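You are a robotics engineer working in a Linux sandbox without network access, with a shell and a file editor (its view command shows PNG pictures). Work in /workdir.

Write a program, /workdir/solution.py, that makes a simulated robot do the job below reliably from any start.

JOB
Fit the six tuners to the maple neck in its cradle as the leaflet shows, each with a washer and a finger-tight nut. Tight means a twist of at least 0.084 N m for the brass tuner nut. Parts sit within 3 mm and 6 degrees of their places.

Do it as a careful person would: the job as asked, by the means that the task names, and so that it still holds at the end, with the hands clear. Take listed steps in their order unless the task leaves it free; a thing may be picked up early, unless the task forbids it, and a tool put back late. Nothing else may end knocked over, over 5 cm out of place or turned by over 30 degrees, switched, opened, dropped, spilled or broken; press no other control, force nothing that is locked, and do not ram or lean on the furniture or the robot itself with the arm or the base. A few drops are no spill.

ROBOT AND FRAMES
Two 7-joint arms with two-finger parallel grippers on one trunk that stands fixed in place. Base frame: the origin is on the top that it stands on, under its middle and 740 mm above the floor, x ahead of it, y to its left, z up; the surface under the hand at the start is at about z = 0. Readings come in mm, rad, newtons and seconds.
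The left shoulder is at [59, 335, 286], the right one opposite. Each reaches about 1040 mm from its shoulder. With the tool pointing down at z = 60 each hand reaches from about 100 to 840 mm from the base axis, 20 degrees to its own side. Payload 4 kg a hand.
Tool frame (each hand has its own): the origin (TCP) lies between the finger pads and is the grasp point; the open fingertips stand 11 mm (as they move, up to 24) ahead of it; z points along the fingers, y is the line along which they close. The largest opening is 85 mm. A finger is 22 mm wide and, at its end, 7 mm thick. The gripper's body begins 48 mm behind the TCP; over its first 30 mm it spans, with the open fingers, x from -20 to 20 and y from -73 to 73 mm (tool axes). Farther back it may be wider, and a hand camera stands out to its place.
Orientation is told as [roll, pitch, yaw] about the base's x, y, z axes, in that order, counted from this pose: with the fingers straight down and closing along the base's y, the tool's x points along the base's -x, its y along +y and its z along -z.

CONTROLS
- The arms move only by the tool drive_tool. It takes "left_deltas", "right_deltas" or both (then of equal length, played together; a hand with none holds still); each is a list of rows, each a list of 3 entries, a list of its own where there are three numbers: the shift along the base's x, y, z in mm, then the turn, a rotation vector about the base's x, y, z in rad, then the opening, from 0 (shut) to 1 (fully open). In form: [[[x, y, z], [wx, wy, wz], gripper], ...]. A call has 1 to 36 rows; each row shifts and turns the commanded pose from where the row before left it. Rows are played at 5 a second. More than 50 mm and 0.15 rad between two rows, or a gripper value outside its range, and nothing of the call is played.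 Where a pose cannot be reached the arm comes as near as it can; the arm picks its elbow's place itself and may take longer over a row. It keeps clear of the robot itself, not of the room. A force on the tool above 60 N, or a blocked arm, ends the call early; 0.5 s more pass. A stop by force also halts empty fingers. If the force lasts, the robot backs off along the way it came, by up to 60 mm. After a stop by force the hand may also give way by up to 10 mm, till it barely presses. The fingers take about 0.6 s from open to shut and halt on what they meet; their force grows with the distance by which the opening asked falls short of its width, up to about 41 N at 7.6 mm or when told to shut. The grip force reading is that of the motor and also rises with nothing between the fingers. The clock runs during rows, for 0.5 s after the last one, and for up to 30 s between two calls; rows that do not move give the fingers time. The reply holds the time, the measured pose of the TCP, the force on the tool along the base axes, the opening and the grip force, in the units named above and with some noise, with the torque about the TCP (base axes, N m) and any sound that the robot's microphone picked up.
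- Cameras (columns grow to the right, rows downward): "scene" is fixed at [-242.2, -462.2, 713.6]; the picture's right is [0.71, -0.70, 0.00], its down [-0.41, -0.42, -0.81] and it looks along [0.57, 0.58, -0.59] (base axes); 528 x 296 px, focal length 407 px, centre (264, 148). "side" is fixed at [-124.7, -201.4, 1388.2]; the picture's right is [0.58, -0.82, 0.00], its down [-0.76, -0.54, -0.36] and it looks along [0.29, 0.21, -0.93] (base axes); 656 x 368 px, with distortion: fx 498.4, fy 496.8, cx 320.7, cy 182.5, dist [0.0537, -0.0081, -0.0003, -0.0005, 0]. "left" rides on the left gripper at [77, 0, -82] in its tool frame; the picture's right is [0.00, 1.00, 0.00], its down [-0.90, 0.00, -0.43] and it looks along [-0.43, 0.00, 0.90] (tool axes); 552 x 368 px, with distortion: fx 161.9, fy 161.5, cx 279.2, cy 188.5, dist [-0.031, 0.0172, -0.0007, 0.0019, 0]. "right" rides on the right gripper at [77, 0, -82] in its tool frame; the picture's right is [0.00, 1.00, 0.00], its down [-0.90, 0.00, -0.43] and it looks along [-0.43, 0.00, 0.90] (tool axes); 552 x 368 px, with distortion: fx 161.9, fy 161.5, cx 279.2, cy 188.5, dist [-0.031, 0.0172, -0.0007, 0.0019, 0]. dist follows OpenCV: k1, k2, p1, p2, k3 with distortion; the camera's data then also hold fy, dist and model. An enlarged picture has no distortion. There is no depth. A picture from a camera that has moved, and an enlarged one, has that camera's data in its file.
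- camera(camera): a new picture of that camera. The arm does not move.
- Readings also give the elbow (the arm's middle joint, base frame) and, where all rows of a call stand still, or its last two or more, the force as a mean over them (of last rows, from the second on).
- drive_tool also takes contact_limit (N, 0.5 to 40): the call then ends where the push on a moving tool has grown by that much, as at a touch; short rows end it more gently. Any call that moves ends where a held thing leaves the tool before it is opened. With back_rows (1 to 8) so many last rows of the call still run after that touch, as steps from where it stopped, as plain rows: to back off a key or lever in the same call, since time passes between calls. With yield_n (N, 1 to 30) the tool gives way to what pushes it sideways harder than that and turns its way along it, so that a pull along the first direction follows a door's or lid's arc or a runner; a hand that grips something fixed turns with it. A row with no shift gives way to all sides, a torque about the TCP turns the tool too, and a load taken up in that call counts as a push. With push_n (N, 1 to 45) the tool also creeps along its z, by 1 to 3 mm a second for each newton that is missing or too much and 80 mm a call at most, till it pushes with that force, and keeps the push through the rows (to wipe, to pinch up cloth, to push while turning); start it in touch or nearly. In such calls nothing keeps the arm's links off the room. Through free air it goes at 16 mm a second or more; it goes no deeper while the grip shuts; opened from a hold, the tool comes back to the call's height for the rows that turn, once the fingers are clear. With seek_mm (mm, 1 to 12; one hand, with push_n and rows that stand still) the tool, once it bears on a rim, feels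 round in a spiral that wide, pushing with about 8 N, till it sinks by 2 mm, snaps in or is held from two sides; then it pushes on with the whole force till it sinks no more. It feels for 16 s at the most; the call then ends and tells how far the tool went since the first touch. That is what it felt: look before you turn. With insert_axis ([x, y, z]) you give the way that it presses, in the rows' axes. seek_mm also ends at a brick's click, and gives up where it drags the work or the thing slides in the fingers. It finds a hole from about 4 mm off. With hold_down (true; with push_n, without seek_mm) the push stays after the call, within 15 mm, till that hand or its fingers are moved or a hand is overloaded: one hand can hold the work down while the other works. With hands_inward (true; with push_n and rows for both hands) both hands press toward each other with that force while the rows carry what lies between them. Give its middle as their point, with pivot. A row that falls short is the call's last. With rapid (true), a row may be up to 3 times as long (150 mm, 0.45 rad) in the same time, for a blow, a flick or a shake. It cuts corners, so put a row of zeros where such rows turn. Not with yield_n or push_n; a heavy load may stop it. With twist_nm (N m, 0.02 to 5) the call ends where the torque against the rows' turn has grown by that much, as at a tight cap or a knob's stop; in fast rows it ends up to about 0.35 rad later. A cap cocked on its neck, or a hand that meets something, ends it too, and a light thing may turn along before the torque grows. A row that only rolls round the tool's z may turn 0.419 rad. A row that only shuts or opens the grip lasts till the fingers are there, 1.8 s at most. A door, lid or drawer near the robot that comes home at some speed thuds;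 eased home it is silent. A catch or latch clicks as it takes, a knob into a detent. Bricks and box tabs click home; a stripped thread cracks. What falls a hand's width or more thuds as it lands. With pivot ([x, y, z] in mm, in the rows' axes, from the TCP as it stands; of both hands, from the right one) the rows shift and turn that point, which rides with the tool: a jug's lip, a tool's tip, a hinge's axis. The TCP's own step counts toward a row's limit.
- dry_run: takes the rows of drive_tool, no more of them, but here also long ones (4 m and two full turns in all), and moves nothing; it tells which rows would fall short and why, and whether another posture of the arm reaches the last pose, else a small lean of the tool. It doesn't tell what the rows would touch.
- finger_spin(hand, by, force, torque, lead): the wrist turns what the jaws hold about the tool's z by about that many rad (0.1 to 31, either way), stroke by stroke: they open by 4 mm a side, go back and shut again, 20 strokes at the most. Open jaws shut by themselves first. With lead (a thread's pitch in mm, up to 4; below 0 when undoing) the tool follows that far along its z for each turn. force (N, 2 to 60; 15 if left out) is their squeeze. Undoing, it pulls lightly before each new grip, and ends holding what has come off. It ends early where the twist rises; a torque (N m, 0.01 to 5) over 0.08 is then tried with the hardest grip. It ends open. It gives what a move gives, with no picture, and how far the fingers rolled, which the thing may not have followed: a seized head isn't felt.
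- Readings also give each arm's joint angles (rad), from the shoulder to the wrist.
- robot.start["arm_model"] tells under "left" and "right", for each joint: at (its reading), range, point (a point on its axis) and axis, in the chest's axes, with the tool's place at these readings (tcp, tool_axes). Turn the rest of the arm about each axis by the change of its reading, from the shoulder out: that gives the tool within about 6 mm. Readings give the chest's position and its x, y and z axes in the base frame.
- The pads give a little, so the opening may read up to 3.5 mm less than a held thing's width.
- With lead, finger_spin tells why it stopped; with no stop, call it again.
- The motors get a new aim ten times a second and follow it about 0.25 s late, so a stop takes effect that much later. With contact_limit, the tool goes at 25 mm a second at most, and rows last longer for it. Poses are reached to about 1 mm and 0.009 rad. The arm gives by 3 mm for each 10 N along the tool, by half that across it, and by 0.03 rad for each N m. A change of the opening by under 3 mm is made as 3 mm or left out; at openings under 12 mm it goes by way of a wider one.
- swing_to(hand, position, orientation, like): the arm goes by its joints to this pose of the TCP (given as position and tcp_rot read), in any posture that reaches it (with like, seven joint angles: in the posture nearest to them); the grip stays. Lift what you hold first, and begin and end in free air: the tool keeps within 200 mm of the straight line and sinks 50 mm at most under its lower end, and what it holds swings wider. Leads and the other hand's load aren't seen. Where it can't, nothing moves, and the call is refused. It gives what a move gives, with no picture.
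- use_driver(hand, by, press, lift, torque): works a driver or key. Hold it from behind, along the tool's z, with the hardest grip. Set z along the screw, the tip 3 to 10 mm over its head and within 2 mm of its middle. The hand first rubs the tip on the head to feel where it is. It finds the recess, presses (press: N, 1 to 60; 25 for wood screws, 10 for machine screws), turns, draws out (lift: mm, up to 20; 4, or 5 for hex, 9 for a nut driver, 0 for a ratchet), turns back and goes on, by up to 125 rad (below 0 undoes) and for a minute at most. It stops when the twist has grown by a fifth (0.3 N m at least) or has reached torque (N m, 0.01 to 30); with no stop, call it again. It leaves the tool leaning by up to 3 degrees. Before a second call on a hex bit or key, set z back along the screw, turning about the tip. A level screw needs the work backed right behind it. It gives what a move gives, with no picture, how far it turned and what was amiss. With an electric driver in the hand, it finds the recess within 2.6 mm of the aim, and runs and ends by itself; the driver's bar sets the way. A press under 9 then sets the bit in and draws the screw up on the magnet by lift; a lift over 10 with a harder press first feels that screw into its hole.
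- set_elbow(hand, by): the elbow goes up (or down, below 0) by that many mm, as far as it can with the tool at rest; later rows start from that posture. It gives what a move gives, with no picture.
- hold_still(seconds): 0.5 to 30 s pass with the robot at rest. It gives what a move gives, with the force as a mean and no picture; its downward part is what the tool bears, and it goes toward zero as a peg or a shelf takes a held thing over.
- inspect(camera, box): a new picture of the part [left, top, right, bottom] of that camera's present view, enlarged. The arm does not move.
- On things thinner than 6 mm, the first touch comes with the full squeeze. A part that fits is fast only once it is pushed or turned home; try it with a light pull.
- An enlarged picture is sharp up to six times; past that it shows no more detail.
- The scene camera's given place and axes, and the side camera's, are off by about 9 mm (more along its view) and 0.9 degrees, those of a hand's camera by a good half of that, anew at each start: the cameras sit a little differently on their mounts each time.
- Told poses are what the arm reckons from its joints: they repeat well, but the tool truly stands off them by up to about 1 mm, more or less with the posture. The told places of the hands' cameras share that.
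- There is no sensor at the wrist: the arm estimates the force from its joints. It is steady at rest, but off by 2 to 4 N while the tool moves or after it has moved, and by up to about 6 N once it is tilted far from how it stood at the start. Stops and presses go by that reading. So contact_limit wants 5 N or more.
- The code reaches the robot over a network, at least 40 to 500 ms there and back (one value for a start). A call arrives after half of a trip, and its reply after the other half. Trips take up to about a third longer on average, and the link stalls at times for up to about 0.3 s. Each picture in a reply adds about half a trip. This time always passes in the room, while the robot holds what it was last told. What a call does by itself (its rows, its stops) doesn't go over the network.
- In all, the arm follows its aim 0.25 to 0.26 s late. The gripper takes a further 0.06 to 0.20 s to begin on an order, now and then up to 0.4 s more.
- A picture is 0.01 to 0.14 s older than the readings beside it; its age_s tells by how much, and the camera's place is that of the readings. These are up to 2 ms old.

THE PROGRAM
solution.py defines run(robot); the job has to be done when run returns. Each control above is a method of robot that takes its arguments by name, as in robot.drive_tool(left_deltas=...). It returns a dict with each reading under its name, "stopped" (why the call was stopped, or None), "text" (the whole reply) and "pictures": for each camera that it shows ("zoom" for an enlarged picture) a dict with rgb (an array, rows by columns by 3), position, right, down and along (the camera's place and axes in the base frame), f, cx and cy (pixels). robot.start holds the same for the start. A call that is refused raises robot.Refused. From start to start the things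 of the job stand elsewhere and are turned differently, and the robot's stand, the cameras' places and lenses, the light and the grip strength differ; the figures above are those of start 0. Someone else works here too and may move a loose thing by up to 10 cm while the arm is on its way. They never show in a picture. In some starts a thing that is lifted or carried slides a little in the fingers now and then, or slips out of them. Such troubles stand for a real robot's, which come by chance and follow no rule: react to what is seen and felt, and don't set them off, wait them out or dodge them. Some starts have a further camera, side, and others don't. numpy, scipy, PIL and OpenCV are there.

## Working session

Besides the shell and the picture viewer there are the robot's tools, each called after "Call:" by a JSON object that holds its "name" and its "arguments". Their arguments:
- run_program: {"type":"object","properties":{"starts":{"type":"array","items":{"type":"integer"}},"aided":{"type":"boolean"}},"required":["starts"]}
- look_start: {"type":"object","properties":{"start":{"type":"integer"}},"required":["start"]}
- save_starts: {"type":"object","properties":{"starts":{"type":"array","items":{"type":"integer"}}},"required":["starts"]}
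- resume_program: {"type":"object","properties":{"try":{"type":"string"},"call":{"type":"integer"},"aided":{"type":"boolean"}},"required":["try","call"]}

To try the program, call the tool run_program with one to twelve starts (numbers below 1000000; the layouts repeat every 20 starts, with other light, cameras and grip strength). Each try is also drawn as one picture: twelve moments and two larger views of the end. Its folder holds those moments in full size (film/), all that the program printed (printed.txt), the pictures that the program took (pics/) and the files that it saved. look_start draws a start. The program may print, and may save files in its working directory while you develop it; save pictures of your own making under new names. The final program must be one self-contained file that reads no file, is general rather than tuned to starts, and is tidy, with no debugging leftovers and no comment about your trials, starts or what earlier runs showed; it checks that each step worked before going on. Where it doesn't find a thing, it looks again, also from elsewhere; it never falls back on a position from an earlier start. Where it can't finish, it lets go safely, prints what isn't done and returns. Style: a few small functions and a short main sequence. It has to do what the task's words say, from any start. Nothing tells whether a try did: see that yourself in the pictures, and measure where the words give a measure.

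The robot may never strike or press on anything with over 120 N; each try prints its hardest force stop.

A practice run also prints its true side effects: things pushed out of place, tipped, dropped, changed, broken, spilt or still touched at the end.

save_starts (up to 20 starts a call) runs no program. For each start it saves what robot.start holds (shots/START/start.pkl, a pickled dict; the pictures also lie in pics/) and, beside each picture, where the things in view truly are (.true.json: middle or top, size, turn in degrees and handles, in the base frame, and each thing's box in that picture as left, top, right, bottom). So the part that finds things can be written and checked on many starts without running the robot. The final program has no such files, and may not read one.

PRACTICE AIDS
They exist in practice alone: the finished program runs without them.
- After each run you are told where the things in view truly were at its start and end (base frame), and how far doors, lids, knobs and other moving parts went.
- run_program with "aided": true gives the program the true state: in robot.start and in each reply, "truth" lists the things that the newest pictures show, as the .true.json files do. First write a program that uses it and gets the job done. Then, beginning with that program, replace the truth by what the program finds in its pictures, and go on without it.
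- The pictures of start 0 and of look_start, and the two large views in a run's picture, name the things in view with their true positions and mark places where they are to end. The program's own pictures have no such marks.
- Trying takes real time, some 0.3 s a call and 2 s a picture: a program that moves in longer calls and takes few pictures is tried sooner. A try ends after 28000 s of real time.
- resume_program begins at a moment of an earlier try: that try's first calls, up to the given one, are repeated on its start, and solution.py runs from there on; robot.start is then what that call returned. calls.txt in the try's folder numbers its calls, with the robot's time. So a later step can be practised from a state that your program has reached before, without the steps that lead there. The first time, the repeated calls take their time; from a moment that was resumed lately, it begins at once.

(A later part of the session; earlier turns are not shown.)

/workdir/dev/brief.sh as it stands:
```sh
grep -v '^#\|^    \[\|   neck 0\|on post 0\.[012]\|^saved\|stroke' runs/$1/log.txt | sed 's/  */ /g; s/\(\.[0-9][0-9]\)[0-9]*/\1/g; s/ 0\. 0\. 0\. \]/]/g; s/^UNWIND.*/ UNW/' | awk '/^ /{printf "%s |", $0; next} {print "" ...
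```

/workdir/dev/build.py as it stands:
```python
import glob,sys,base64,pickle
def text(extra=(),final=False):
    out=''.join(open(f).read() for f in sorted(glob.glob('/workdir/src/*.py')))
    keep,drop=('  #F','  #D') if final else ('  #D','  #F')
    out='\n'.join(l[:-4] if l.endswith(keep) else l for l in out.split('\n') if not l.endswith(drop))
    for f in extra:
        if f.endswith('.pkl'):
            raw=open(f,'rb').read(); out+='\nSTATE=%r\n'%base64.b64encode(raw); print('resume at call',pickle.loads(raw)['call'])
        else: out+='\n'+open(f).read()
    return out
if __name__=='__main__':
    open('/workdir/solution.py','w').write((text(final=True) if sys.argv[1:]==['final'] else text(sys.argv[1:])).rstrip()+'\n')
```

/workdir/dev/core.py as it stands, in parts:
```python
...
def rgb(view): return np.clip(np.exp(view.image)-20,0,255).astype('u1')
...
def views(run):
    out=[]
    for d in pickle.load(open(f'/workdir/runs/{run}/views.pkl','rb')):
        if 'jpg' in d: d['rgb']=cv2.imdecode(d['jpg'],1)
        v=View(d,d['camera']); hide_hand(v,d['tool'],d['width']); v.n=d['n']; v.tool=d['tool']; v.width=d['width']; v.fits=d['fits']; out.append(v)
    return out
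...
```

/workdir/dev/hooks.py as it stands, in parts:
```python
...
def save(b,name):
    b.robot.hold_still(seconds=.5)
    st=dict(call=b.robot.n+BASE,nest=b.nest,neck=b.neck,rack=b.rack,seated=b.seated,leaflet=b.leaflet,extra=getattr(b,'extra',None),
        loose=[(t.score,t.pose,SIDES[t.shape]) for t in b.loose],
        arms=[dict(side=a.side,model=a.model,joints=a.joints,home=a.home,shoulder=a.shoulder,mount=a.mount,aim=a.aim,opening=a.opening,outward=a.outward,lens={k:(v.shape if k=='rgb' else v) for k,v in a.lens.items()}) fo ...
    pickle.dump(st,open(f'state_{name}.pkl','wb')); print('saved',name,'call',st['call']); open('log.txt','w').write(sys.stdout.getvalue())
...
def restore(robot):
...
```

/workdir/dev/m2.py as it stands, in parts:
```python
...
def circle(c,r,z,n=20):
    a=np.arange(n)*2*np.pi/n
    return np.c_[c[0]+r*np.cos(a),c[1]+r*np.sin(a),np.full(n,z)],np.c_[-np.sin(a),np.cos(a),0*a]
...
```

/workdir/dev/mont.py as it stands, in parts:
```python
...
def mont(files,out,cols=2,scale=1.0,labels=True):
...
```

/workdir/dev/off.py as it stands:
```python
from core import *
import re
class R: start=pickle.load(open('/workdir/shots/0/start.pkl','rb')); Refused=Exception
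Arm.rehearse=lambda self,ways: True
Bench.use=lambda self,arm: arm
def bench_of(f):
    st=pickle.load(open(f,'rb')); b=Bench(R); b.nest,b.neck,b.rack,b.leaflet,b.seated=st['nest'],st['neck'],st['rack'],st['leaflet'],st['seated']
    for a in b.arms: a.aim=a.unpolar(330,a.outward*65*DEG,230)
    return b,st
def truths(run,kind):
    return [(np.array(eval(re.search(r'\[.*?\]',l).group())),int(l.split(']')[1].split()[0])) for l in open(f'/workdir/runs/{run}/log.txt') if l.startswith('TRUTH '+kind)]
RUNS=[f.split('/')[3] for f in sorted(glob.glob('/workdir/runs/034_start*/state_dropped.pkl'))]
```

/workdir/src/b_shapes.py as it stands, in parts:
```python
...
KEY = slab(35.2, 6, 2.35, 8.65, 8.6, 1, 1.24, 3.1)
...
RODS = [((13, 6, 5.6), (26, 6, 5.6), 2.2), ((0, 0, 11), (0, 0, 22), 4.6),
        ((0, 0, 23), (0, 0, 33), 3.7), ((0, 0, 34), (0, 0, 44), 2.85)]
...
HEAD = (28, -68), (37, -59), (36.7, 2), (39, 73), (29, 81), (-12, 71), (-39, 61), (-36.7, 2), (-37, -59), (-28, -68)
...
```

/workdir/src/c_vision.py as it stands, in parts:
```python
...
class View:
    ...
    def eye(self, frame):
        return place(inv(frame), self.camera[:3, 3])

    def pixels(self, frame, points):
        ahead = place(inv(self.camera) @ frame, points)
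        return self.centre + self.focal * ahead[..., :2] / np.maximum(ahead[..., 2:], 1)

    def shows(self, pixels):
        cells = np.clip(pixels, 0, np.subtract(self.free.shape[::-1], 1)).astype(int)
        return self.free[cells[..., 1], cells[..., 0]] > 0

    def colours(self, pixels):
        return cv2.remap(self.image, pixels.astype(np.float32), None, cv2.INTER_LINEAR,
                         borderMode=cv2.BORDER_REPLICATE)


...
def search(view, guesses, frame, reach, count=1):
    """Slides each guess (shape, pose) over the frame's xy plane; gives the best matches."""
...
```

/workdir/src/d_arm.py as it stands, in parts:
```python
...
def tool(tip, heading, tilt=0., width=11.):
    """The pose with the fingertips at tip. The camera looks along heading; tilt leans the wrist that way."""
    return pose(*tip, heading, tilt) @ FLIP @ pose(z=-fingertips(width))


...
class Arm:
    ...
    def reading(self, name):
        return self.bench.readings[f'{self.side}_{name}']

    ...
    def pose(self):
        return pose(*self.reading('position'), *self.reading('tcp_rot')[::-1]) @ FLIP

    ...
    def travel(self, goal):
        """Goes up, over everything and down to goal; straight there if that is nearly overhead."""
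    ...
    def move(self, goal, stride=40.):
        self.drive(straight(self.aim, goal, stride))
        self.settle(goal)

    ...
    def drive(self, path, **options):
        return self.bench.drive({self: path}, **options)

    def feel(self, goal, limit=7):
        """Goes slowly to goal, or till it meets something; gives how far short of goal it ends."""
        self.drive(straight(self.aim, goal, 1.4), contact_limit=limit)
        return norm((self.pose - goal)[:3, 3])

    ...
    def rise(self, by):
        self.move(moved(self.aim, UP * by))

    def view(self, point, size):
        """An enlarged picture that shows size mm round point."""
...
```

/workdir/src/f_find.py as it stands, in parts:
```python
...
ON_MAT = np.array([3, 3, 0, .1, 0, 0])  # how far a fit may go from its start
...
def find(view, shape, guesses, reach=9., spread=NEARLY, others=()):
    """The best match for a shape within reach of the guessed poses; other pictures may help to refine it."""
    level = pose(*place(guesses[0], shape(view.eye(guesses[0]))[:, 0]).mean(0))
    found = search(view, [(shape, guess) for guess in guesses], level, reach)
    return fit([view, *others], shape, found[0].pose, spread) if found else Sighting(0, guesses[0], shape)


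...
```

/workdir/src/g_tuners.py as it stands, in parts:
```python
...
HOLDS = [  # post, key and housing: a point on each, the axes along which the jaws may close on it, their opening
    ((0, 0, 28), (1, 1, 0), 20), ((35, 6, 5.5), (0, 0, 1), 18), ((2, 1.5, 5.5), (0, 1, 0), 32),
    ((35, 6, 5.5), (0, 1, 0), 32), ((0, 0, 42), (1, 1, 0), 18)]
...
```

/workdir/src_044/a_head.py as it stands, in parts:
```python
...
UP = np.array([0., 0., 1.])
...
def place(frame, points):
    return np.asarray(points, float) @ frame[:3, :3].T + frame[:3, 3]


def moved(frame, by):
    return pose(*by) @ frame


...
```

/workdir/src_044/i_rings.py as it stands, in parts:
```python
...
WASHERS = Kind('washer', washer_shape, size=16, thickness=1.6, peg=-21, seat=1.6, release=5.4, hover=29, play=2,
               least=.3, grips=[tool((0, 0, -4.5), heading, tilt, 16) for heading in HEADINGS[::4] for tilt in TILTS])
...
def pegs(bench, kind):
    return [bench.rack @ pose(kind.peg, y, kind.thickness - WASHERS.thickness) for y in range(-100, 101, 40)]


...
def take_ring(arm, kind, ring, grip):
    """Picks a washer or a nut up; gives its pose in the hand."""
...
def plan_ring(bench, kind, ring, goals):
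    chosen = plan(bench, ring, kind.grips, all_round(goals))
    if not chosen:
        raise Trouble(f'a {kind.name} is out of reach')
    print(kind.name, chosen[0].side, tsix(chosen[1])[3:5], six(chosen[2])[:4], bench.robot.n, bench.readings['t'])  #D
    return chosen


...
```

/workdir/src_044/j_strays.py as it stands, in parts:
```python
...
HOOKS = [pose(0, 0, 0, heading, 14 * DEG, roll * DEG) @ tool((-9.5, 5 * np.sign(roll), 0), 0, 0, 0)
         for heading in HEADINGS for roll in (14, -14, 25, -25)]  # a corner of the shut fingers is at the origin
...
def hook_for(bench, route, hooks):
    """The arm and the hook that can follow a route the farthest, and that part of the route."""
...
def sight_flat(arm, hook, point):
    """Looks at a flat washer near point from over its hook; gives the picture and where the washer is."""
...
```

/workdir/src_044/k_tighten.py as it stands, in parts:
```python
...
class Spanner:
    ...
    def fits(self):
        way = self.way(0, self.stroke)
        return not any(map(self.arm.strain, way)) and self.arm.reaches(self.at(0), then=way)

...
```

```bash
cd /workdir; for i in 10 11 12 13 14 15; do echo "--- e$i"; head -c 900 dev/e$i.py; done; ls runs | sed 's/_start.*//' | uniq | tr '\n' ' '; ls runs/034_start8 runs/043_start0 | tr '\n' ' '
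```

```text
--- e10
def main(robot):
    global VERBOSE
    b=restore(robot); VERBOSE=False
    for a in b.arms: a.aim=a.pose; a.opening=max(a.width,12)
    a=b.right
    def truth():
        w=[d for d in b.readings['truth'] if 'washer' in d['name'] and d['centre'][1]>250]
        return [(d['centre'],d['tilt']) for d in w]
    N=b.neck; W=pose(248,327,N[2,3]+1.6)
    def see(W):
        v=a.view(W[:3,3],110); s=find(v,washer_shape,[W],16,np.array([3,3,0,0,0,0])); n=find(v,posts_shape,[N],4)
        print('see %.2f %.2f'%(s.score,n.score),place(inv(n.pose),s.pose[:3,3]),s.pose[:2,3],truth())
        return s.pose,n.pose
    H=0.
    def above(W,h=25): a.opening=40; a.travel(tool(W[:3,3]+UP*h,H,0,40))
    def push(W,q,sink=3.,G=6.):
        p=W[:3,3]-UP*1.6; q=np.r_[q[:2],p[2]]; d=np.array([1.,0,0])
        a.opening=G; a.move(tool(p-20*d+UP*27,H,0,G)); a.grip(G); a.move(tool(p-20*d+UP*8,H,0,G))
        a.d--- e11
def main(robot):
    b=Bench(robot)
    for step in (get_ready,fit_tuners,fit_neck):
        if not succeeds(step,b): print('Not done',step.__name__); return
        save(b,step.__name__)
    b.rack=find_again(b,'rack',rack_shape,b.rack,330)
    b.spares={kind:pegs(b,kind) for kind in (WASHERS,NUTS)}
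    save(b,'rack')
    rng=np.random.default_rng(int(b.nest[0,3]*1000))
    for kind in (WASHERS,NUTS):
        for ring,hole in zip(b.spares[kind],HOLES):
            foot=foot_of(b.neck,hole)
            grips=[tool((0,0,-kind.depth),heading,tilt,kind.size) for heading in HEADINGS[::4] for tilt in TILTS]
            try:
                arm,grip,goal=plan(b,ring,grips,[foot@pose(0,0,kind.release,heading) for heading in HEADINGS])
                held=take_ring(arm,kind,ring,grip)
                path=arm.way(arm.aim,moved(goal@inv(held),UP*(POST_TOP+13+kind.seat-kind.release)))[:36]
      --- e12
def main(robot):
    b=restore(robot); a=b.left
    for x in b.arms: x.aim=x.pose
    W=np.array([300,640,1.6]); H=np.pi
    def see(W):
        a.opening=30; a.travel(tool(W+UP*30,H,0,30))
        s=find(a.view(W,200),washer_shape,[pose(*W)],70,np.array([3,3,0,0,0,0])); W=s.pose[:3,3]
        a.move(tool(W+UP*30,H,0,30)); s=find(a.view(W,70),washer_shape,[pose(*W)],9,np.array([3,3,0,0,0,0]))
        return s.pose[:3,3]
    def hook(W,G,pitch,roll,corner,press,moves):
        R=pose(yaw=H,pitch=pitch*DEG,roll=roll*DEG)
        g=pose(*W[:2],0)@R@pose(*-np.array(corner))@FLIP@pose(z=-fingertips(G))
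        a.opening=G; a.move(moved(g,UP*25)); a.grip(G); a.move(moved(g,UP*7)); a.feel(moved(g,UP*-4),5)
        z=(a.pose-g)[2,3]; a.drive([moved(a.aim,UP*-press)]); z2=(a.pose-g)[2,3]; f=a.reading('force')[2]; p0=a.pose[:3,3]
        for m in moves: a.drive(straight(a.aim,moved(a.aim,pose(yaw=--- e13
def main(robot):
    b=restore(robot)
    for x in b.arms: x.aim=x.pose
    succeeds(fit_rings,b,WASHERS)
--- e14
def main(robot):
    b=restore(robot); a=b.left
    for x in b.arms: x.aim=x.pose
    W=np.array([300,640,0.]); H=np.pi*1.25
    a.opening=30; a.travel(tool(W+UP*30,np.pi,0,30))
    W=find(a.view(W,200),washer_shape,[pose(*W[:2],1.6)],70,np.array([3,3,0,0,0,0])).pose[:3,3]*[1,1,0]; home=W.copy()
    def true():
        t=[d['centre'] for d in b.readings.get('truth',[]) if 'washer' in d['name']]
        return min(t,key=lambda c:norm(np.subtract(c,W))) if t else None
    for pitch,roll,press in ((13,13,2),(20,20,2),(30,26,2),(30,26,1),(8,8,2)):
        hook=pose(0,0,0,H,pitch*DEG,roll*DEG)@tool((-9.5,5*np.sign(roll),0),0,0,0)
        lean_=np.arctan2(-hook[1,2],-hook[0,2]); out=[]
        _,W=sight_flat(a,hook,W)
        for ang in (0,180,135,-45,90,-90):
            d=np.array([np.cos(lean_+ang*DEG),np.sin(lean_+ang*DEG),0]); route=np.linspace(W,W+24*d,7)
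            a.grip(0); a.move(mo--- e15
def main(robot):
    b=restore(robot); a=b.left
    for x in b.arms: x.aim=x.pose
    W=np.array([300,640,0.])
    a.opening=30; a.travel(tool(W+UP*30,np.pi,0,30))
    W=find(a.view(W,200),washer_shape,[pose(*W[:2],1.6)],70,np.array([3,3,0,0,0,0])).pose[:3,3]*[1,1,0]
    def true(hook):
        p=(a.pose-hook)[:3,3]
        for cam in ('left','scene'):
            t=[(d['centre'],d['tilt']) for d in robot.camera(camera=cam).get('truth',[]) if 'washer' in d['name'] and d['centre'][1]>500]
            if t: break
        if not t: return '?',p*[1,1,0]
        c,tl=t[0]; return '(%d,%d,%d|%d)'%(*(c-p)[:2].round(),c[2],tl),np.array([*c[:2],0.])
    stops=[np.array([*p,0.]) for p in ((300,800),(100,850),(-20,700),(250,720))]
    for k,(h,roll) in enumerate(((120,25),(120,25),(200,-25),(200,25),(120,25),(200,-25),(160,14),(160,-14))):
        hook=pose(0,0,0,h*DEG,14*DEG,roll*DEG)@tool((-9.5,5002 003 004 005 006 007 008 009 010 011 012 013 014 015 016 017 018 019 020 021 022 023 024 025 026 027 028 029 030 031 032 033 034 035 036 037 038 039 040 041 042 043 044 045 runs/034_start8: calls.pkl calls.txt film film.png log.txt pics printed.txt solution.py state_dropped.pkl state_fit_neck.pkl state_fit_tuners.pkl state_get_ready.pkl state_rack.pkl views.pkl  runs/043_start0: calls.pkl calls.txt film film.png log.txt pics printed.txt solution.py state_fit_neck.pkl state_fit_tuners.pkl state_get_ready.pkl state_lost1081.pkl state_lost1184.pkl state_lost1288.pkl state_lost1392.pkl state_lost1499.pkl state_lost1607.pkl state_lost239.pkl state_lost455.pkl state_lost504.pkl state_lost763.pkl state_lost869.pkl state_lost976.pkl views.pkl 
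```

```bash
cd /workdir; for s in 0 1 4 6 12 13 16; do echo "== $s"; sh dev/brief.sh 043_start$s 400 | sed -n '/^stray/,$p' | grep -v '^washer\|^nut' | head -3 | cut -c1-420; done
```

```text
== 0
stray [ 61. -182.] [267.94 113.57 4.01] [([269.0, 113.0, 1.0], 180)] table 0.88 [-121.7 730.39 0. -44.46 0. 0. ] | hook left [90. 14. 14.] 95 130 [ 74.3 577.57 0. ] | flat 0.83 [ 0.65 -0.07 1.6 ] | dragged 4.6 [ 235.51 -373.72 0. ] [1.2, 1.3, 2.5] | flat 0.86 [-1.08 2.24 1.6 ] | hook left [135. 14. 14.] 93 110 [-41.7 650.1 0. ] | flat 0.86 [ 0.35 -0.01 1.6 ] | dragged 4.5 [ 353.8 -443.05 0. ] [1.2
Setback: dropped on purpose at [ 46. -137. 92.]. hunt 0.90 [262.87 102.82 3.94 29.89 0. 0. ] 0.89 [263.47 102.4 4.46 0.15 0. 0. ] |
stray [ 57. -193.] [263.47 102.4 4.46] [([264.0, 102.0, 1.0], 0)] table 0.88 [-121.91 729.88 0. -44.48 0. 0. ] | hook left [105. 14. 25.] 118 132 [-53.91 662.4 0. ] | flat 0.80 [1.25 0.26 1.6 ] | dragged 4.3 [ 369.39 -239.84 0. ] [0.5, 0.4, 2.9] | flat 0.05 [-1.03 -0.96 1.6 ] |
== 1
stray [ 84. -365.] [289.81 180.33 14.73] [([290.0, 179.0, 13.0], 180)] hook right [150. 14. -14.] 6 48 [300.51 195.22 11.6 ] | flat 0.69 [ 0.6 -1.37 1.6 ] | dragged 5.2 [-0.17 -1.57 0. ] [-1.4, -1.5, 5.1] | flat 0.77 [-1.08 1.26 1.6 ] | hook left [105. 14. 14.] 38 43 [308.51 383.22 11.6 ] | flat 0.82 [-0.53 1.46 1.6 ] | dragged 4.7 [0.16 0.29 0. ] [-0.2, 1.6, 5.8] | flat 0.71 [-2.17 -1.11 1.6 ] | 
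Setback: a washer does not get to a corner. hunt 0.90 [309.79 329.75 19.86 0.22 0. 0. ] 0.88 [310.31 330.98 22.52 9.03 0. 0. ] |
stray [ 105. -214.] [310.31 330.98 22.52] [([311.0, 330.0, 21.0], 0)] hook left [-90. 14. -14.] 16 16 [332.51 383.22 11.6 ] | flat 0.50 [-0.28 -4.15 1.6 ] | dragged 14.2 [-22.2 -57.17 0. ] [0.9, -0.3, 5.4] | flat 0.49 [-0.76 1.15 1.6 ] | hook left [90. 14. 14.] 13 17 [312.51 383.22 11.6 ] | flat 0.54 [-0.22 7.46 1.6 ] | dragged 13.3 [ -3.1 -46.87 0. ] [0.6, 0.5, 2.9] | flat 0.54 [ 0.33 -1.78 1.6 ]
== 4
stray [ 100. -354.] [306.75 240.62 15.5 ] [([307.0, 241.0, 13.0], 180)] hook left [135. 14. 14.] 5 36 [316.22 256.72 11.6 ] | flat 0.81 [-0.08 0.73 1.6 ] | dragged 4.8 [-0.32 -1.78 0. ] [-0.6, -3.3, 4.3] | flat 0.82 [-1.38 -0.08 1.6 ] | hook left [90. 14. 14.] 21 32 [316.22 356.72 11.6 ] | flat 0.81 [0.44 0.28 1.6 ] | dragged 4.8 [-0.91 -0.77 0. ] [1.6, -3.4, 5.0] | flat 0.77 [-1.68 -0.33 1.6 ] | 
Setback: a washer is out of reach. hunt 0.89 [278.67 359.51 22.22 0.55 0. 0. ] 0.81 [277.94 359.73 23. 19.13 0. 0. ] |
stray [ 71. -235.] [277.94 359.73 23. ] [([278.0, 359.0, 21.0], 0)] hook left [15. 14. 14.] 6 16 [312.22 360.72 11.6 ] | flat 0.50 [3.24 0.83 1.6 ] | dragged 14.1 [-31.11 0.2 0. ] [0.5, -1.4, 3.6] | flat 0.49 [0.39 0.16 1.6 ] | hook left [-45. 14. -14.] 2 16 [292.22 356.72 11.6 ] | flat 0.54 [-1.71 -5.44 1.6 ] | dragged 13.9 [-11.57 -1.22 0. ] [-0.5, 0.1, 5.2] | flat 0.54 [-0.28 0.03 1.6 ] | hook 
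== 6
stray [ 10. -51.] [266.5 293.73 41.9 ] [([267.0, 293.0, 40.0], 0)] hook left [75. 14. 14.] 22 27 [256.99 397.73 39.95] | flat 0.65 [-0.01 -0.74 1.6 ] | dragged 3.8 [-0.28 -0.16 0. ] [0.1, -2.1, 5.3] | flat 0.79 [-1.82 -0.41 1.6 ] | UNW | hook right [-120. 14. -14.] 6 7 [232.99 405.16 39.95] | flat 0.58 [-0.54 0.76 1.6 ] | dragged 3.5 [0.76 0.38 0. ] [3.0, 0.1, 2.9] | flat 0.49 [-2.23 -1.17 1.6 ] |
Setback: a washer is not where it was. UNW | hunt 0.78 [221.16 421.72 15.92 29.54 0. 0. ] 0.75 [220.87 421.93 11.91 29.97 0. 0. ] |
stray [-36. 77.] [220.87 421.93 11.91] [([221.0, 423.0, 9.0], 0)]
== 12
== 13
stray [ 114. -287.] [270.8 307.79 15.42] [([271.0, 308.0, 13.0], 180)] hook left [105. 14. 14.] 21 26 [261.5 411.65 11.6 ] | flat 0.81 [0.18 0.04 1.6 ] | dragged 5.0 [ 5.97 -101.34 0. ] [1.5, 1.0, 0.6] | flat 0.81 [-1.1 0.26 1.6 ] | hook left [105. 14. 14.] 20 25 [261.5 411.65 11.6 ] | flat 0.80 [-0.06 -0.05 1.6 ] | dragged 5.1 [ 0.47 -0.34 0. ] [1.4, -0.9, 6.3] | flat 0.80 [-1.99 -0.39 1.6 ] | ho
Setback: the fingers missed a washer. hunt 0.88 [222.15 489.77 2.41 0.13 0. 0. ] 0.80 [222.88 488.81 4.41 -0.24 0. 0. ] |
stray [ 66. -106.] [222.88 488.81 4.41] [([223.0, 489.0, 1.0], 0)] table 0.77 [-172.98 1031.38 0. -44.77 0. 0. ] | hook left [180. 14. 14.] 95 117 [-72.98 932.81 0. ] | flat 0.82 [-0.07 0.04 1.6 ] | dragged 11.7 [ 295.32 -443.5 0. ] [-0.8, -0.3, 0.6] | flat 0.86 [ 0.43 -0.44 1.6 ] | hook left [150. 14. 14.] 92 117 [-60.98 920.87 0. ] | flat 0.79 [0.29 0.44 1.6 ] | dragged 11.2 [ 284.63 -430.97 0. 
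== 16
```

```bash
cd /workdir; sh dev/brief.sh 043_start0 3000 | sed -n '/^stray/,$p' | head -1 | sed 's/hook left/H/g; s/ 0\. \]/]/g; s/ 1\.6 \]/]/g' | cut -c100-2200; grep -n "^#" runs/043_start0/log.txt | sed -n '1,400p' | awk -F'#' '{n=$2+0} n>240 && n<330' | cut -c1-260 | head -12; echo; grep "^#" runs/043_start13/log.txt | tail -3 | cut -c1-300;  tail -n 4 runs/043_start12/log.txt runs/043_start16/log.txt | cut -c1-200
```

```text
44.46 0.] | H [90. 14. 14.] 95 130 [ 74.3 577.57] | flat 0.83 [ 0.65 -0.07] | dragged 4.6 [ 235.51 -373.72] [1.2, 1.3, 2.5] | flat 0.86 [-1.08 2.24] | H [135. 14. 14.] 93 110 [-41.7 650.1] | flat 0.86 [ 0.35 -0.01] | dragged 4.5 [ 353.8 -443.05] [1.2, 2.8, 5.3] | flat 0.87 [-0.55 0.2] | H [120. 14. 25.] 91 110 [-33.7 643.24] | flat 0.84 [-0.24 -0.12] | dragged 4.2 [ 320.09 -194.06] [-0.8, -1.4, 10.9] | flat 0.87 [0.63 2.88] | H [ 30. 14. -25.] 68 68 [-109.7 720.07] | flat 0.83 [-0.44 -0.15] | dragged 4.1 [ 356.79 -226.48] [-1.0, -0.3, 3.4] | flat 0.84 [-0.48 0.15] | H [ 45. 14. -25.] 57 57 [-109.7 717.74] | flat 0.82 [-0.12 -0.15] | dragged 4.2 [ 64.17 -64.15] [-0.4, 0.1, 6.0] | flat 0.71 [0.82 0.07] | H [ 75. 14. -25.] 17 17 [-109.7 717.66] | flat 0.82 [-0.31 -0.05] | dragged 4.1 [1.22 0.1] [2.3, -0.2, 6.6] | flat 0.84 [ 0.96 -0.44] | H [ 75. 14. -25.] 2 2 [-121.7 730.39] | flat 0.83 [ 0.01 -0.07] | corner 0.83 inside 20.9 aside 1.4 [-1.57 -0.68 0. -0.39 0.] | dragged 4.3 [ 1.52 -0.19] [2.1, -1.0, 5.0] | flat 0.82 [ 1.61 -0.95] | corner 0.81 inside 13.0 aside 1.4 [-1.57 -0.72 0. -0.16 0.] | dragged 4.1 [0.17 0.14] [2.3, 0.6, 6.0] | flat 0.80 [0.01 0.24] | corner 0.83 inside 7.1 aside 0.5 [-1.83 -0.78 0. -0.32 0.] |
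81:#267 drive_tool {'left_deltas': 36, 'contact_limit': 15} t 548.5 ('l', [310.7, 200.5, 26.5], [0.246, 0.243, 1.578], 'F', [1.2, 1.3, 2.5], 'T', [-0.18, 0.16, 0.23], 'w', 0.0, 28.0) ['stops so far: 1, the hardest at 60 N', 'stopped in row 22 (left hand): the 
83:#268 drive_tool {'left_deltas': 3} t 549.8 ('l', [309.7, 200.4, 65.3], [0.243, 0.243, 1.578], 'F', [0.6, -1.9, -1.3], 'T', [-0.1, 0.21, -0.13], 'w', 0.0, 28.2) ['stops so far: 1, the hardest at 60 N']
84:#269 drive_tool {'left_deltas': 1} t 551.1 ('l', [309.7, 200.5, 64.9], [0.244, 0.243, 1.578], 'F', [0.6, -2.0, -1.0], 'T', [-0.08, 0.15, -0.12], 'w', 40.0, 0.1) ['stops so far: 1, the hardest at 60 N']
85:#270 drive_tool {'left_deltas': 1} t 552.0 ('l', [309.7, 200.4, 63.9], [0.244, 0.243, 1.567], 'F', [0.7, -2.7, -1.1], 'T', [0.16, 0.19, -0.12], 'w', 40.0, 0.0) ['stops so far: 1, the hardest at 60 N']
88:#273 drive_tool {'left_deltas': 1} t 555.9 ('l', [309.7, 200.4, 63.9], [0.245, 0.243, 1.569], 'F', [0.8, -2.7, -1.1], 'T', [0.15, 0.19, -0.14], 'w', 40.0, 0.1) ['stops so far: 1, the hardest at 60 N']
89:#274 drive_tool {'left_deltas': 9} t 558.4 ('l', [310.6, 204.8, 112.4], [0.248, 0.248, 2.356], 'F', [-1.5, -2.1, 0.8], 'T', [0.13, -0.32, 0.03], 'w', 40.0, 0.0) ['stops so far: 1, the hardest at 60 N']
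90:#275 drive_tool {'left_deltas': 2} t 559.5 ('l', [311.4, 204.5, 64.2], [0.248, 0.246, 2.354], 'F', [-1.8, -0.4, 1.4], 'T', [-0.09, -0.17, 0.17], 'w', 40.0, 0.0) ['stops so far: 1, the hardest at 60 N']
92:#277 drive_tool {'left_deltas': 1} t 561.2 ('l', [311.1, 204.4, 64.5], [0.248, 0.246, 2.354], 'F', [-1.9, -0.5, 1.1], 'T', [-0.11, -0.19, 0.17], 'w', 0.0, 33.1) ['stops so far: 1, the hardest at 60 N']
93:#278 drive_tool {'left_deltas': 1} t 562.1 ('l', [310.7, 204.3, 34.4], [0.248, 0.246, 2.354], 'F', [0.2, 1.9, 1.6], 'T', [-0.32, 0.09, 0.12], 'w', 0.0, 32.8) ['stops so far: 1, the hardest at 60 N']
94:#279 drive_tool {'left_deltas': 1} t 563.0 ('l', [312.4, 204.3, 33.7], [0.248, 0.246, 2.354], 'F', [0.4, 1.5, 1.0], 'T', [-0.44, 0.05, 0.08], 'w', 0.0, 33.0) ['stops so far: 1, the hardest at 60 N']
95:#280 drive_tool {'left_deltas': 9, 'contact_limit': 6} t 565.5 ('l', [312.0, 204.3, 26.3], [0.239, 0.246, 2.353], 'F', [0.7, 1.1, 2.4], 'T', [-0.03, 0.18, 0.05], 'w', 0.0, 33.0) ['stops so far: 1, the hardest at 60 N', 'stopped in row 9 (left hand): contact
96:#281 drive_tool {'left_deltas': 36, 'contact_limit': 15} t 566.9 ('l', [315.1, 205.3, 26.0], [0.248, 0.246, 2.363], 'F', [1.2, 2.8, 5.3], 'T', [-0.33, 0.41, 0.04], 'w', 0.0, 30.9) ['stops so far: 1, the hardest at 60 N', 'stopped in row 3 (left hand): conta

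#1364 drive_tool {'left_deltas': 1} t 2082.2 ('l', [290.2, 294.7, 112.0], [-0.002, 0.0, -1.566], 'F', [1.0, 0.1, -1.2], 'T', [-0.17, 0.15, -0.07], 'w', 85.1, 0.0) ['stops so far: 3, the hardest at 60 N']
#1365 drive_tool {'right_deltas': 1} t 2083.0 ('r', [199.9, -629.2, 230.4], [0.004, -0.001, 2.002], 'F', [-0.1, -2.3, 0.3], 'T', [0.06, -0.2, 0.03], 'w', 85.1, 0.1) ['stops so far: 3, the hardest at 60 N']
#1366 drive_tool {'left_deltas': 15} t 2086.8 ('l', [198.9, 628.7, 230.4], [-0.002, -0.004, -2.005], 'F', [1.8, 1.6, -0.1], 'T', [-0.23, 0.1, -0.11], 'w', 85.1, 0.0) ['stops so far: 3, the hardest at 60 N']
==> runs/043_start12/log.txt <==
    [-0.473, 0.559, -0.56, 1.567, 0.312, 1.34, -0.653] 0.621924042069408
    [-0.956, 0.487, -0.319, 1.48, 0.173, 1.351, -0.347] 0.8528452202573693
    [-1.389, 0.4, 0.009, 1.4, -0.003, 1.353, -0.002] 0.4712156376211029
Not done: the neck, the washers, the nuts, tightening the nuts

==> runs/043_start16/log.txt <==
    [-1.372, 0.4, 0.04, 1.401, -0.019, 1.349, 0.017] 0.5473031739060419
Setback: a part is lost.
# 842 2904.4
Not done: the washers, the nuts, tightening the nuts
```

```bash
cd /workdir; cat > dev/stops.py <<'E'
import pickle,sys,glob,re
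for pat in sys.argv[1:]:
  for d in sorted(glob.glob(f'/workdir/runs/{pat}*')):
    try: C=pickle.load(open(d+'/calls.pkl','rb'))
    except Exception: continue
    last=0
    for i,(n,k,r) in enumerate(C):
        m=re.search(r'stops so far: (\d+), the hardest at (\d+)',r['text'])
        if m and int(m.group(1))>last:
            last=int(m.group(1)); h='left' if 'left_deltas' in k else 'right'
            print(d.split('/')[-1],i+1,n,{a:(len(b) if 'deltas' in a else b) for a,b in k.items()},m.group(2),r[h+'_position'],r[h+'_tcp_rot'],r[h+'_force'],(r['stopped'] or '')[:150])
E
python3 dev/stops.py 039 043 044 045 | cut -c1-330; sh dev/brief.sh 043_start12 500 | tail -12 | cut -c1-330
```

```text
043_start0 267 drive_tool {'left_deltas': 36, 'contact_limit': 15} 60 [310.7, 200.5, 26.5] [0.246, 0.243, 1.578] [1.2, 1.3, 2.5] stopped in row 22 (left hand): the force on the tool passed its limit at 60 N (the readings are from after the stop); the commanded pose is now the me
043_start1 1997 drive_tool {'left_deltas': 1} 60 [352.5, 421.8, 41.9] [0.248, 0.248, -0.52] [-1.6, -0.8, 2.2] stopped in row 1 (left hand): the force on the tool passed its limit at 60 N (the readings are from after the stop); the commanded pose is now the mea
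043_start1 2265 drive_tool {'left_deltas': 1} 61 [357.3, 443.3, 44.0] [0.246, 0.236, -0.52] [-1.0, -2.6, 9.0] stopped in row 1 (left hand): the force on the tool passed its limit at 61 N (the readings are from after the stop); the commanded pose is now the mea
043_start1 2405 drive_tool {'left_deltas': 1} 61 [322.7, 533.8, 43.5] [0.442, 0.258, -2.616] [-5.0, 0.6, 11.8] stopped in row 1 (left hand): the force on the tool passed its limit at 60 N (the readings are from after the stop); the commanded pose is now the mea
043_start13 301 drive_tool {'left_deltas': 21, 'contact_limit': 15} 60 [269.2, 307.3, 38.8] [0.246, 0.248, 1.831] [1.5, 1.0, 0.6] stopped in row 3 (left hand): the force on the tool passed its limit at 60 N (the readings are from after the stop); the commanded pose is now the mea
043_start13 521 drive_tool {'left_deltas': 36, 'contact_limit': 15} 60 [103.0, 838.7, 27.6] [-0.251, 0.241, 2.361] [-0.9, -1.7, 2.9] stopped in row 17 (left hand): the force on the tool passed its limit at 60 N (the readings are from after the stop); the commanded pose is now the me
043_start13 680 drive_tool {'left_deltas': 1} 60 [284.6, 450.8, 41.2] [0.442, 0.246, 2.876] [-1.3, 0.8, -0.3] stopped in row 1 (left hand): the force on the tool passed its limit at 60 N (the readings are from after the stop); the commanded pose is now the mea
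043_start4 656 drive_tool {'left_deltas': 1} 60 [329.9, 538.2, 45.0] [0.451, 0.26, -2.62] [-2.4, -0.7, 8.1] stopped in row 1 (left hand): the force on the tool passed its limit at 60 N (the readings are from after the stop); the commanded pose is now the mea
043_start4 909 drive_tool {'left_deltas': 1} 60 [365.1, 460.8, 39.7] [-0.244, 0.246, 1.831] [0.3, -0.5, 1.2] stopped in row 1 (left hand): the force on the tool passed its limit at 60 N (the readings are from after the stop); the commanded pose is now the mea
043_start4 1369 drive_tool {'left_deltas': 1} 63 [344.2, 413.0, 45.9] [0.255, 0.241, -0.777] [0.7, -3.1, 5.4] stopped in row 1 (left hand): the force on the tool passed its limit at 63 N (the readings are from after the stop); the commanded pose is now the mea
tuner [ 223.13 535.38 0. -136.6 ] left [150. 27.] [ 184.41 338.63 14. -179.96] pick 0.68 [0.59 0.05 0. 0.09 0. 0. ] | width 9.2 | in hand 0.64 [ 0.95 -0.86 -0.76 -2.73 1.1 -0.24] nest 0.41 [0.59 0.34 0.22] | short 3.1 | set 0.67 [-0.06 0.11 -0.23 -0.04 -0.25 -0.26] |
tuner [ 447.32 456.12 -0. -152.07] left [-165. -15.] [228.41 338.67 14. 0.04] pick 0.58 [0.35 0.84 0. 0.56 0. 0. ] | width 8.8 | in hand 0.56 [ 0.12 -0.17 0.16 0.02 -0.03 0.02] nest 0.56 [ 0.77 0.62 -0.04] | short 2.6 | set 0.65 [ 0.27 -0.17 0.41 -0.32 -0.11 0.28] |
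tuner [129.66 581.7 0. 107.22] left [-135. 33.] [ 184.44 296.63 14. -179.96] pick 0.66 [-0.34 0.07 0. -0.39 0. 0. ] | width 8.8 |
Setback: a part slipped out of the fingers.
count: nest 0.77 [(1, -1), (1, 1), (-1, -1), (-1, 0), (-1, 1)] 0 hunt 0.79 [269.11 374.66 0. -69.38 0. 0. ] 0.70 [269.58 374.8 0. -69.4 0. 0. ] |
tuner [269.58 374.8 0. -69.4 ] left [120. 27.] [ 184.43 296.74 14. -180. ] pick 0.53 [-0.2 0.35 0. 0.02 0. 0. ] | width 7.5 | in hand 0.65 [ 0.88 -1.07 -2.12 0.16 -1.49 -0.88] nest 0.67 [0.46 0.17 0.67] | short 1.5 | set 0.69 [-0.38 -0.14 -0.83 1.59 -0.06 -0.18] |
count: nest 0.73 [(1, -1), (1, 0), (1, 1), (-1, 0), (-1, 1)] 0 UNW | UNW | hunt 0.64 [228.14 256.51 15.08 -0.58 -0.23 0.66] 0.64 [227.96 256.15 16.35 0.41 0.54 0.14] | again 0.83 0.87 [-1.57 0.6 0. 0.01 0. 0. ] |
neck 0.86 [432.33 313.9 15.64 -0.02 0. 0. ] [-1.32 -0.28 1.14 -0.09 0. 0. ] grips [ 0. -117.14 17.39 -90. 20. 0. ] [ -0. -400. 14.89 90. -0. 0. ] | nest 0.75 [ 0.29 0.38 1.06 -0.09 0. 0. ] | neck near 0.88 [ 0.68 0.32 -0.13 0.11 0. 0. ] | widths 43.5 52.0 | in hand 0.85 [-0.54 0.49 -0.47 -0.01 0.24 0.47] | down [-0.58 0.36 41.31
Setback: the neck has slid in the fingers.
count: nest 0.13 [] 0 hunt 0.46 [227.4 340.95 13.97 -0.7 -0.44 0.91] | hunt 0.45 [228.35 258.35 12.83 -2.9 -1.27 3.17] | hunt 0.51 [227.08 297.43 14.7 -0.07 0.26 0.03] | UNW | UNW | UNW | UNW | UNW | UNW | hunt 0.48 [ -9.09 724.99 24.4 0.12 0.34 -89.06] | hunt 0.51 [ 167.48 -241.18 24.99 89.23 -4.84 93.92] | hunt 0.46 [ 253.82 -
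Setback: a part is lost. UNW |
Not done: the neck, the washers, the nuts, tightening the nuts
```

```bash
cd /workdir
cat > dev/e16.py <<'E'
def main(robot):
    b=restore(robot); a=b.left
    for x in b.arms: x.aim=x.pose
    P=pegs(b,WASHERS); goal=b.rack@pose(0,30,-5.5)
    arm,grip,goal=plan_ring(b,WASHERS,P[5],[goal]); held=take_ring(arm,WASHERS,P[5],grip)
    arm.travel(moved(goal@inv(held),UP*25)); arm.feel(goal@inv(held)); arm.grip(24); arm.rise(40)
    W=place(b.rack,(0,30,-10)); save(b,'placed')
    def nuts(): 
        t=[d['centre'] for d in b.readings.get('truth',[]) if 'nut' in d['name']] or [d['centre'] for d in robot.camera(camera='left')['truth'] if 'nut' in d['name']]
        return np.array(min(t,key=lambda c:norm(np.subtract(c,place(b.rack,(21,20,0))))))[:2]
    for dz in (.6,0,-.6,-1.2):
      for sgn in (1,-1):
        route=np.linspace(W,W+sgn*32*b.rack[:3,1],9)
        arm,hook,_=hook_for(b,route,HOOKS)
        _,W=sight_flat(arm,hook,W); n0=nuts(); route=np.linspace(W,W+sgn*32*b.rack[:3,1],17)
        arm.grip(0); arm.move(moved(hook,W+UP*8)); short=arm.feel(moved(hook,W-UP*4),6); z0=(arm.pose-hook)[2,3]
        arm.drive([moved(hook,np.r_[W[:2],z0+dz])]*2); z1=(arm.pose-hook)[2,3]
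        s=arm.drive([moved(hook,np.r_[p[:2],z0+dz]) for p in route],contact_limit=15); z2=(arm.pose-hook)[2,3]; f=arm.reading('force')
        end=np.r_[(arm.pose-hook)[:2,3],W[2]]
        arm.drive([moved(arm.aim, UP * 4), moved(arm.aim, UP * 8), moved(arm.aim, UP * 38)]); arm.grip(40)
        v=arm.view((end+W)/2,120); W2=find(v,washer_shape,[pose(*(end+W)/2+UP*1.6)],22,ON_MAT).pose[:3,3]-UP*1.6
        print('RES dz',dz,'touch %.1f z %.1f %.1f'%(z0-W[2],z1-z0,z2-z0),'hand',(end-W)[:2],'washer',(W2-W)[:2],'rack',nuts()-n0,f,bool(s)); W=W2
        b.rack=moved(b.rack,(*(nuts()-n0),0))
E
python3 dev/build.py dev/hooks.py runs/034_start8/state_rack.pkl dev/e16.py
```

```text
resume at call 261
```

Call:
{"name": "resume_program", "arguments": {"try": "034_start8", "call": 261, "aided": true}}

```text
start 8: the program ran to its end; ended at 894 s after 139 calls; force stops 0; side effects: none; picture: runs/046_start8/film.png
truly, at the start (base frame, mm): fretted maple neck middle [424.0, 68.0, 15.0], turned -90.0 degrees; bass side tuner middle [460.0, 490.0, 22.0], turned 12.0 degrees; tuner washer middle [305.0, 126.0, 21.0], turned -92.0 degrees; bass side tuner middle [188.0, 550.0, 22.0], turned 75.0 degrees; tuner washer middle [304.0, 86.0, 21.0], turned -92.0 degrees; bass side tuner middle [273.0, 521.0, 22.0], turned 19.0 degrees; tuner washer middle [303.0, 46.0, 21.0], turned -92.0 degrees; treble side tuner middle [326.0, 271.0, 22.0], turned -42.0 degrees; tuner washer middle [301.0, 6.0, 21.0], turned -92.0 degrees; treble side tuner middle [104.0, 197.0, 22.0], turned -146.0 degrees; tuner washer middle [300.0, -34.0, 21.0], turned -92.0 degrees; treble side tuner middle [229.0, 439.0, 22.0], turned -47.0 degrees; tuner washer middle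 [299.0, -74.0, 21.0], turned -92.0 degrees; brass tuner nut middle [347.0, 125.0, 23.0], turned -92.0 degrees; brass tuner nut middle [346.0, 85.0, 23.0], turned -92.0 degrees; brass tuner nut middle [345.0, 45.0, 23.0], turned -92.0 degrees
truly, at the end (base frame, mm): fretted maple neck middle [206.0, 67.0, 40.0], turned -90.0 degrees; bass side tuner middle [246.0, 335.0, 36.0], turned -89.0 degrees; tuner washer middle [326.0, 47.0, 13.0], turned -107.0 degrees; bass side tuner middle [246.0, 293.0, 36.0], turned -89.0 degrees; tuner washer middle [306.0, 88.0, 21.0], turned -92.0 degrees; bass side tuner middle [246.0, 251.0, 36.0], turned -89.0 degrees; tuner washer middle [305.0, 48.0, 21.0], turned -92.0 degrees; treble side tuner middle [168.0, 251.0, 36.0], turned -91.0 degrees; tuner washer middle [304.0, 8.0, 21.0], turned -92.0 degrees; treble side tuner middle [168.0, 293.0, 36.0], turned -91.0 degrees; tuner washer middle [302.0, -32.0, 21.0], turned -92.0 degrees; treble side tuner middle [167.0, 335.0, 36.0], turned -90.0 degrees; tuner washer middle [301.0, -72.0, 21.0], turned -92.0 degrees; brass tuner nut middle [349.0, 127.0, 23.0], turned -92.0 degrees; brass tuner nut middle [348.0, 87.0, 23.0], turned -92.0 degrees; brass tuner nut middle [347.0, 47.0, 23.0], turned -124.0 degrees

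real 126 calls 139 MB 116
```

```bash
cd /workdir; grep "^RES\|hook" runs/046_start8/log.txt | cut -c1-200
```

```text
   hook left [105.  14.  14.] 9 9 [325.26  89.37  11.6 ]
RES dz 0.6 touch 0.3 z 0.1 0.2 hand [ 1.29 31.46] washer [0.61 9.14] rack [2. 0.] [0.2, -0.4, 0.0] False
   hook left [-120.   14.  -14.] 9 9 [324.6  33.7  11.6]
RES dz 0.6 touch 0.7 z -0.1 0.0 hand [ -1.95 -31.74] washer [ -1.24 -20.8 ] rack [0. 0.] [1.0, -0.1, -0.1] False
   hook left [120.  14.  14.] 9 9 [325.75  77.05  11.6 ]
RES dz 0 touch 0.1 z 0.0 0.1 hand [ 0.83 32.29] washer [ 0.82 30.33] rack [1. 2.] [1.2, -0.3, 0.3] False
   hook left [-90.  14.  14.] 9 9 [324.65  43.52  11.6 ]
RES dz 0 touch 1.0 z 0.1 0.3 hand [ -1.18 -31.9 ] washer [ -0.86 -30.18] rack [0. 0.] [0.1, 1.6, 3.2] False
   hook right [ 90.  14. -14.] 9 9 [325.9   77.35  11.6 ]
RES dz -0.6 touch 1.1 z -0.1 -0.6 hand [ 1.3  31.67] washer [ 3.22 30.58] rack [0. 0.] [0.2, -0.4, -0.7] False
   hook left [-120.   14.  -14.] 9 9 [326.32  43.48  11.6 ]
RES dz -0.6 touch 1.0 z 0.0 -0.5 hand [ -2.14 -31.95] washer [ -2.89 -29.64] rack [0. 0.] [-0.8, 0.7, 1.0] False
   hook right [ 90.  14. -14.] 9 9 [325.59  78.43  11.6 ]
RES dz -1.2 touch 0.8 z -0.4 -0.4 hand [ 1.38 32.07] washer [ 1.59 32.24] rack [0. 0.] [1.3, -0.5, 2.2] False
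   hook left [-90.  14.  14.] 9 9 [324.91  46.04  11.6 ]
RES dz -1.2 touch 1.4 z -0.6 -0.8 hand [ -1.48 -31.5 ] washer [ -0.13 -31.04] rack [0. 0.] [0.4, 1.5, 3.2] False
```

```bash
cd /workdir/dev; cat > t57.py <<'E'
from off import *
b,st=bench_of('/workdir/runs/043_start6/state_fit_neck.pkl'); V=views('043_start6'); ims=[]
def flatten(v,frame,xs,ys,k):
    g=np.stack(np.meshgrid(np.arange(*xs,1/k),np.arange(*ys,1/k)[::-1],0.),-1)[:,:,0]
    return (np.clip(np.exp(v.colours(v.pixels(frame,g)))-20,0,255).astype('u1'))[...,::-1].copy()
c=[v for v in V if v.fits and v.fits[0][3]=='posts_shape' and v.fits[0][0]>.45 and abs(v.tool[2,3]-150)<3][0]
N=c.fits[0][1]; im=flatten(c,N,(-55,55),(25,100),6)
for x,y in HEAD: cv2.circle(im,(int((x+55)*6),int((100-y)*6)),3,(0,0,255),-1)
ims.append(im)
b,st=bench_of('/workdir/runs/039_start8/state_fit_washers.pkl'); V=views('039_start8')
c=[v for v in V if v.n>st['call'] and v.fits and v.fits[0][3]=='nut_shape' and abs(v.fits[0][1][2,3]-26)<1]
ims+=[cv2.resize(rgb(c[2])[...,::-1],(660,450))]
mont(ims,'/workdir/view/a.png',2,1)
E
python3 t57.py
```

```text
(no output)
```

View /workdir/view/a.png

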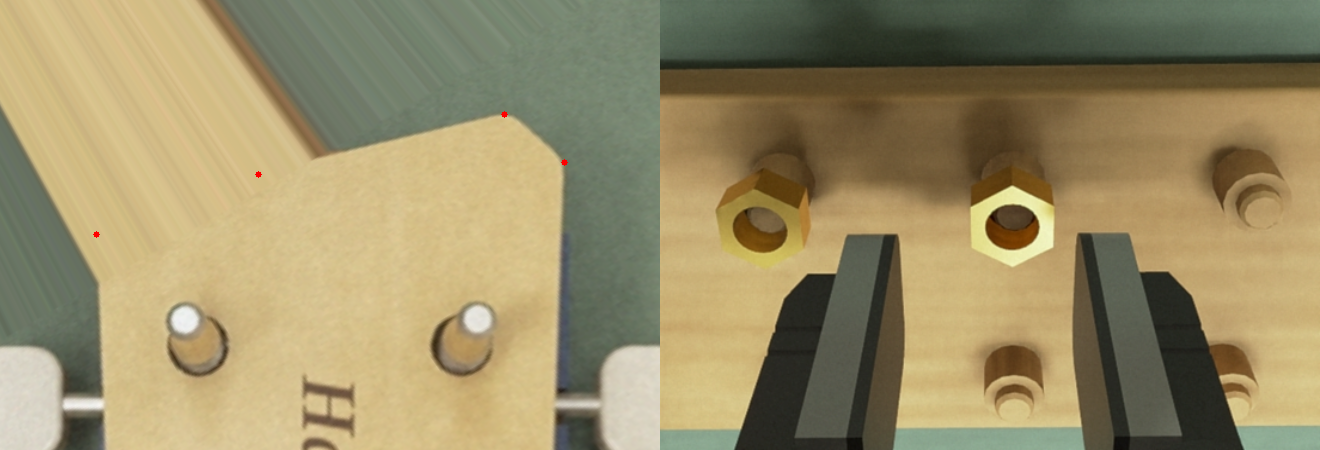

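```bash
cd /workdir/dev; cat > t57.py <<'E'
from off import *
ims=[]
def flatten(v,frame,xs,ys,k):
    g=np.stack(np.meshgrid(np.arange(*xs,1/k),np.arange(*ys,1/k)[::-1],0.),-1)[:,:,0]
    return (np.clip(np.exp(v.colours(v.pixels(frame,g)))-20,0,255).astype('u1'))[...,::-1].copy()
for run in ('043_start6','039_start8','039_start10'):
    V=views(run)
    c=[(v.focal/norm(v.eye(f[1])-(-39,61,0)),v,f) for v in V for f in v.fits[:1] if f[3] in('posts_shape','head_shape') and f[0]>.6 and v.shows(v.pixels(f[1],[(-50,70,0),(-50,50,0),(0,85,0)])).all()]
    _,v,f=max(c,key=lambda c:c[0]); N=f[1]; im=flatten(v,N,(-50,0),(35,85),8); print(run,v.n,f[3],_)
    for x,y in HEAD: cv2.circle(im,(int((x+50)*8),int((85-y)*8)),3,(0,0,255),-1)
    ims.append(im)
mont(ims,'/workdir/view/a.png',3,1)
E
python3 t57.py
```

```text
043_start6 153 head_shape 1.5986115955609286
039_start8 224 head_shape 1.6000045472984632
039_start10 243 head_shape 1.6026741413390342
```

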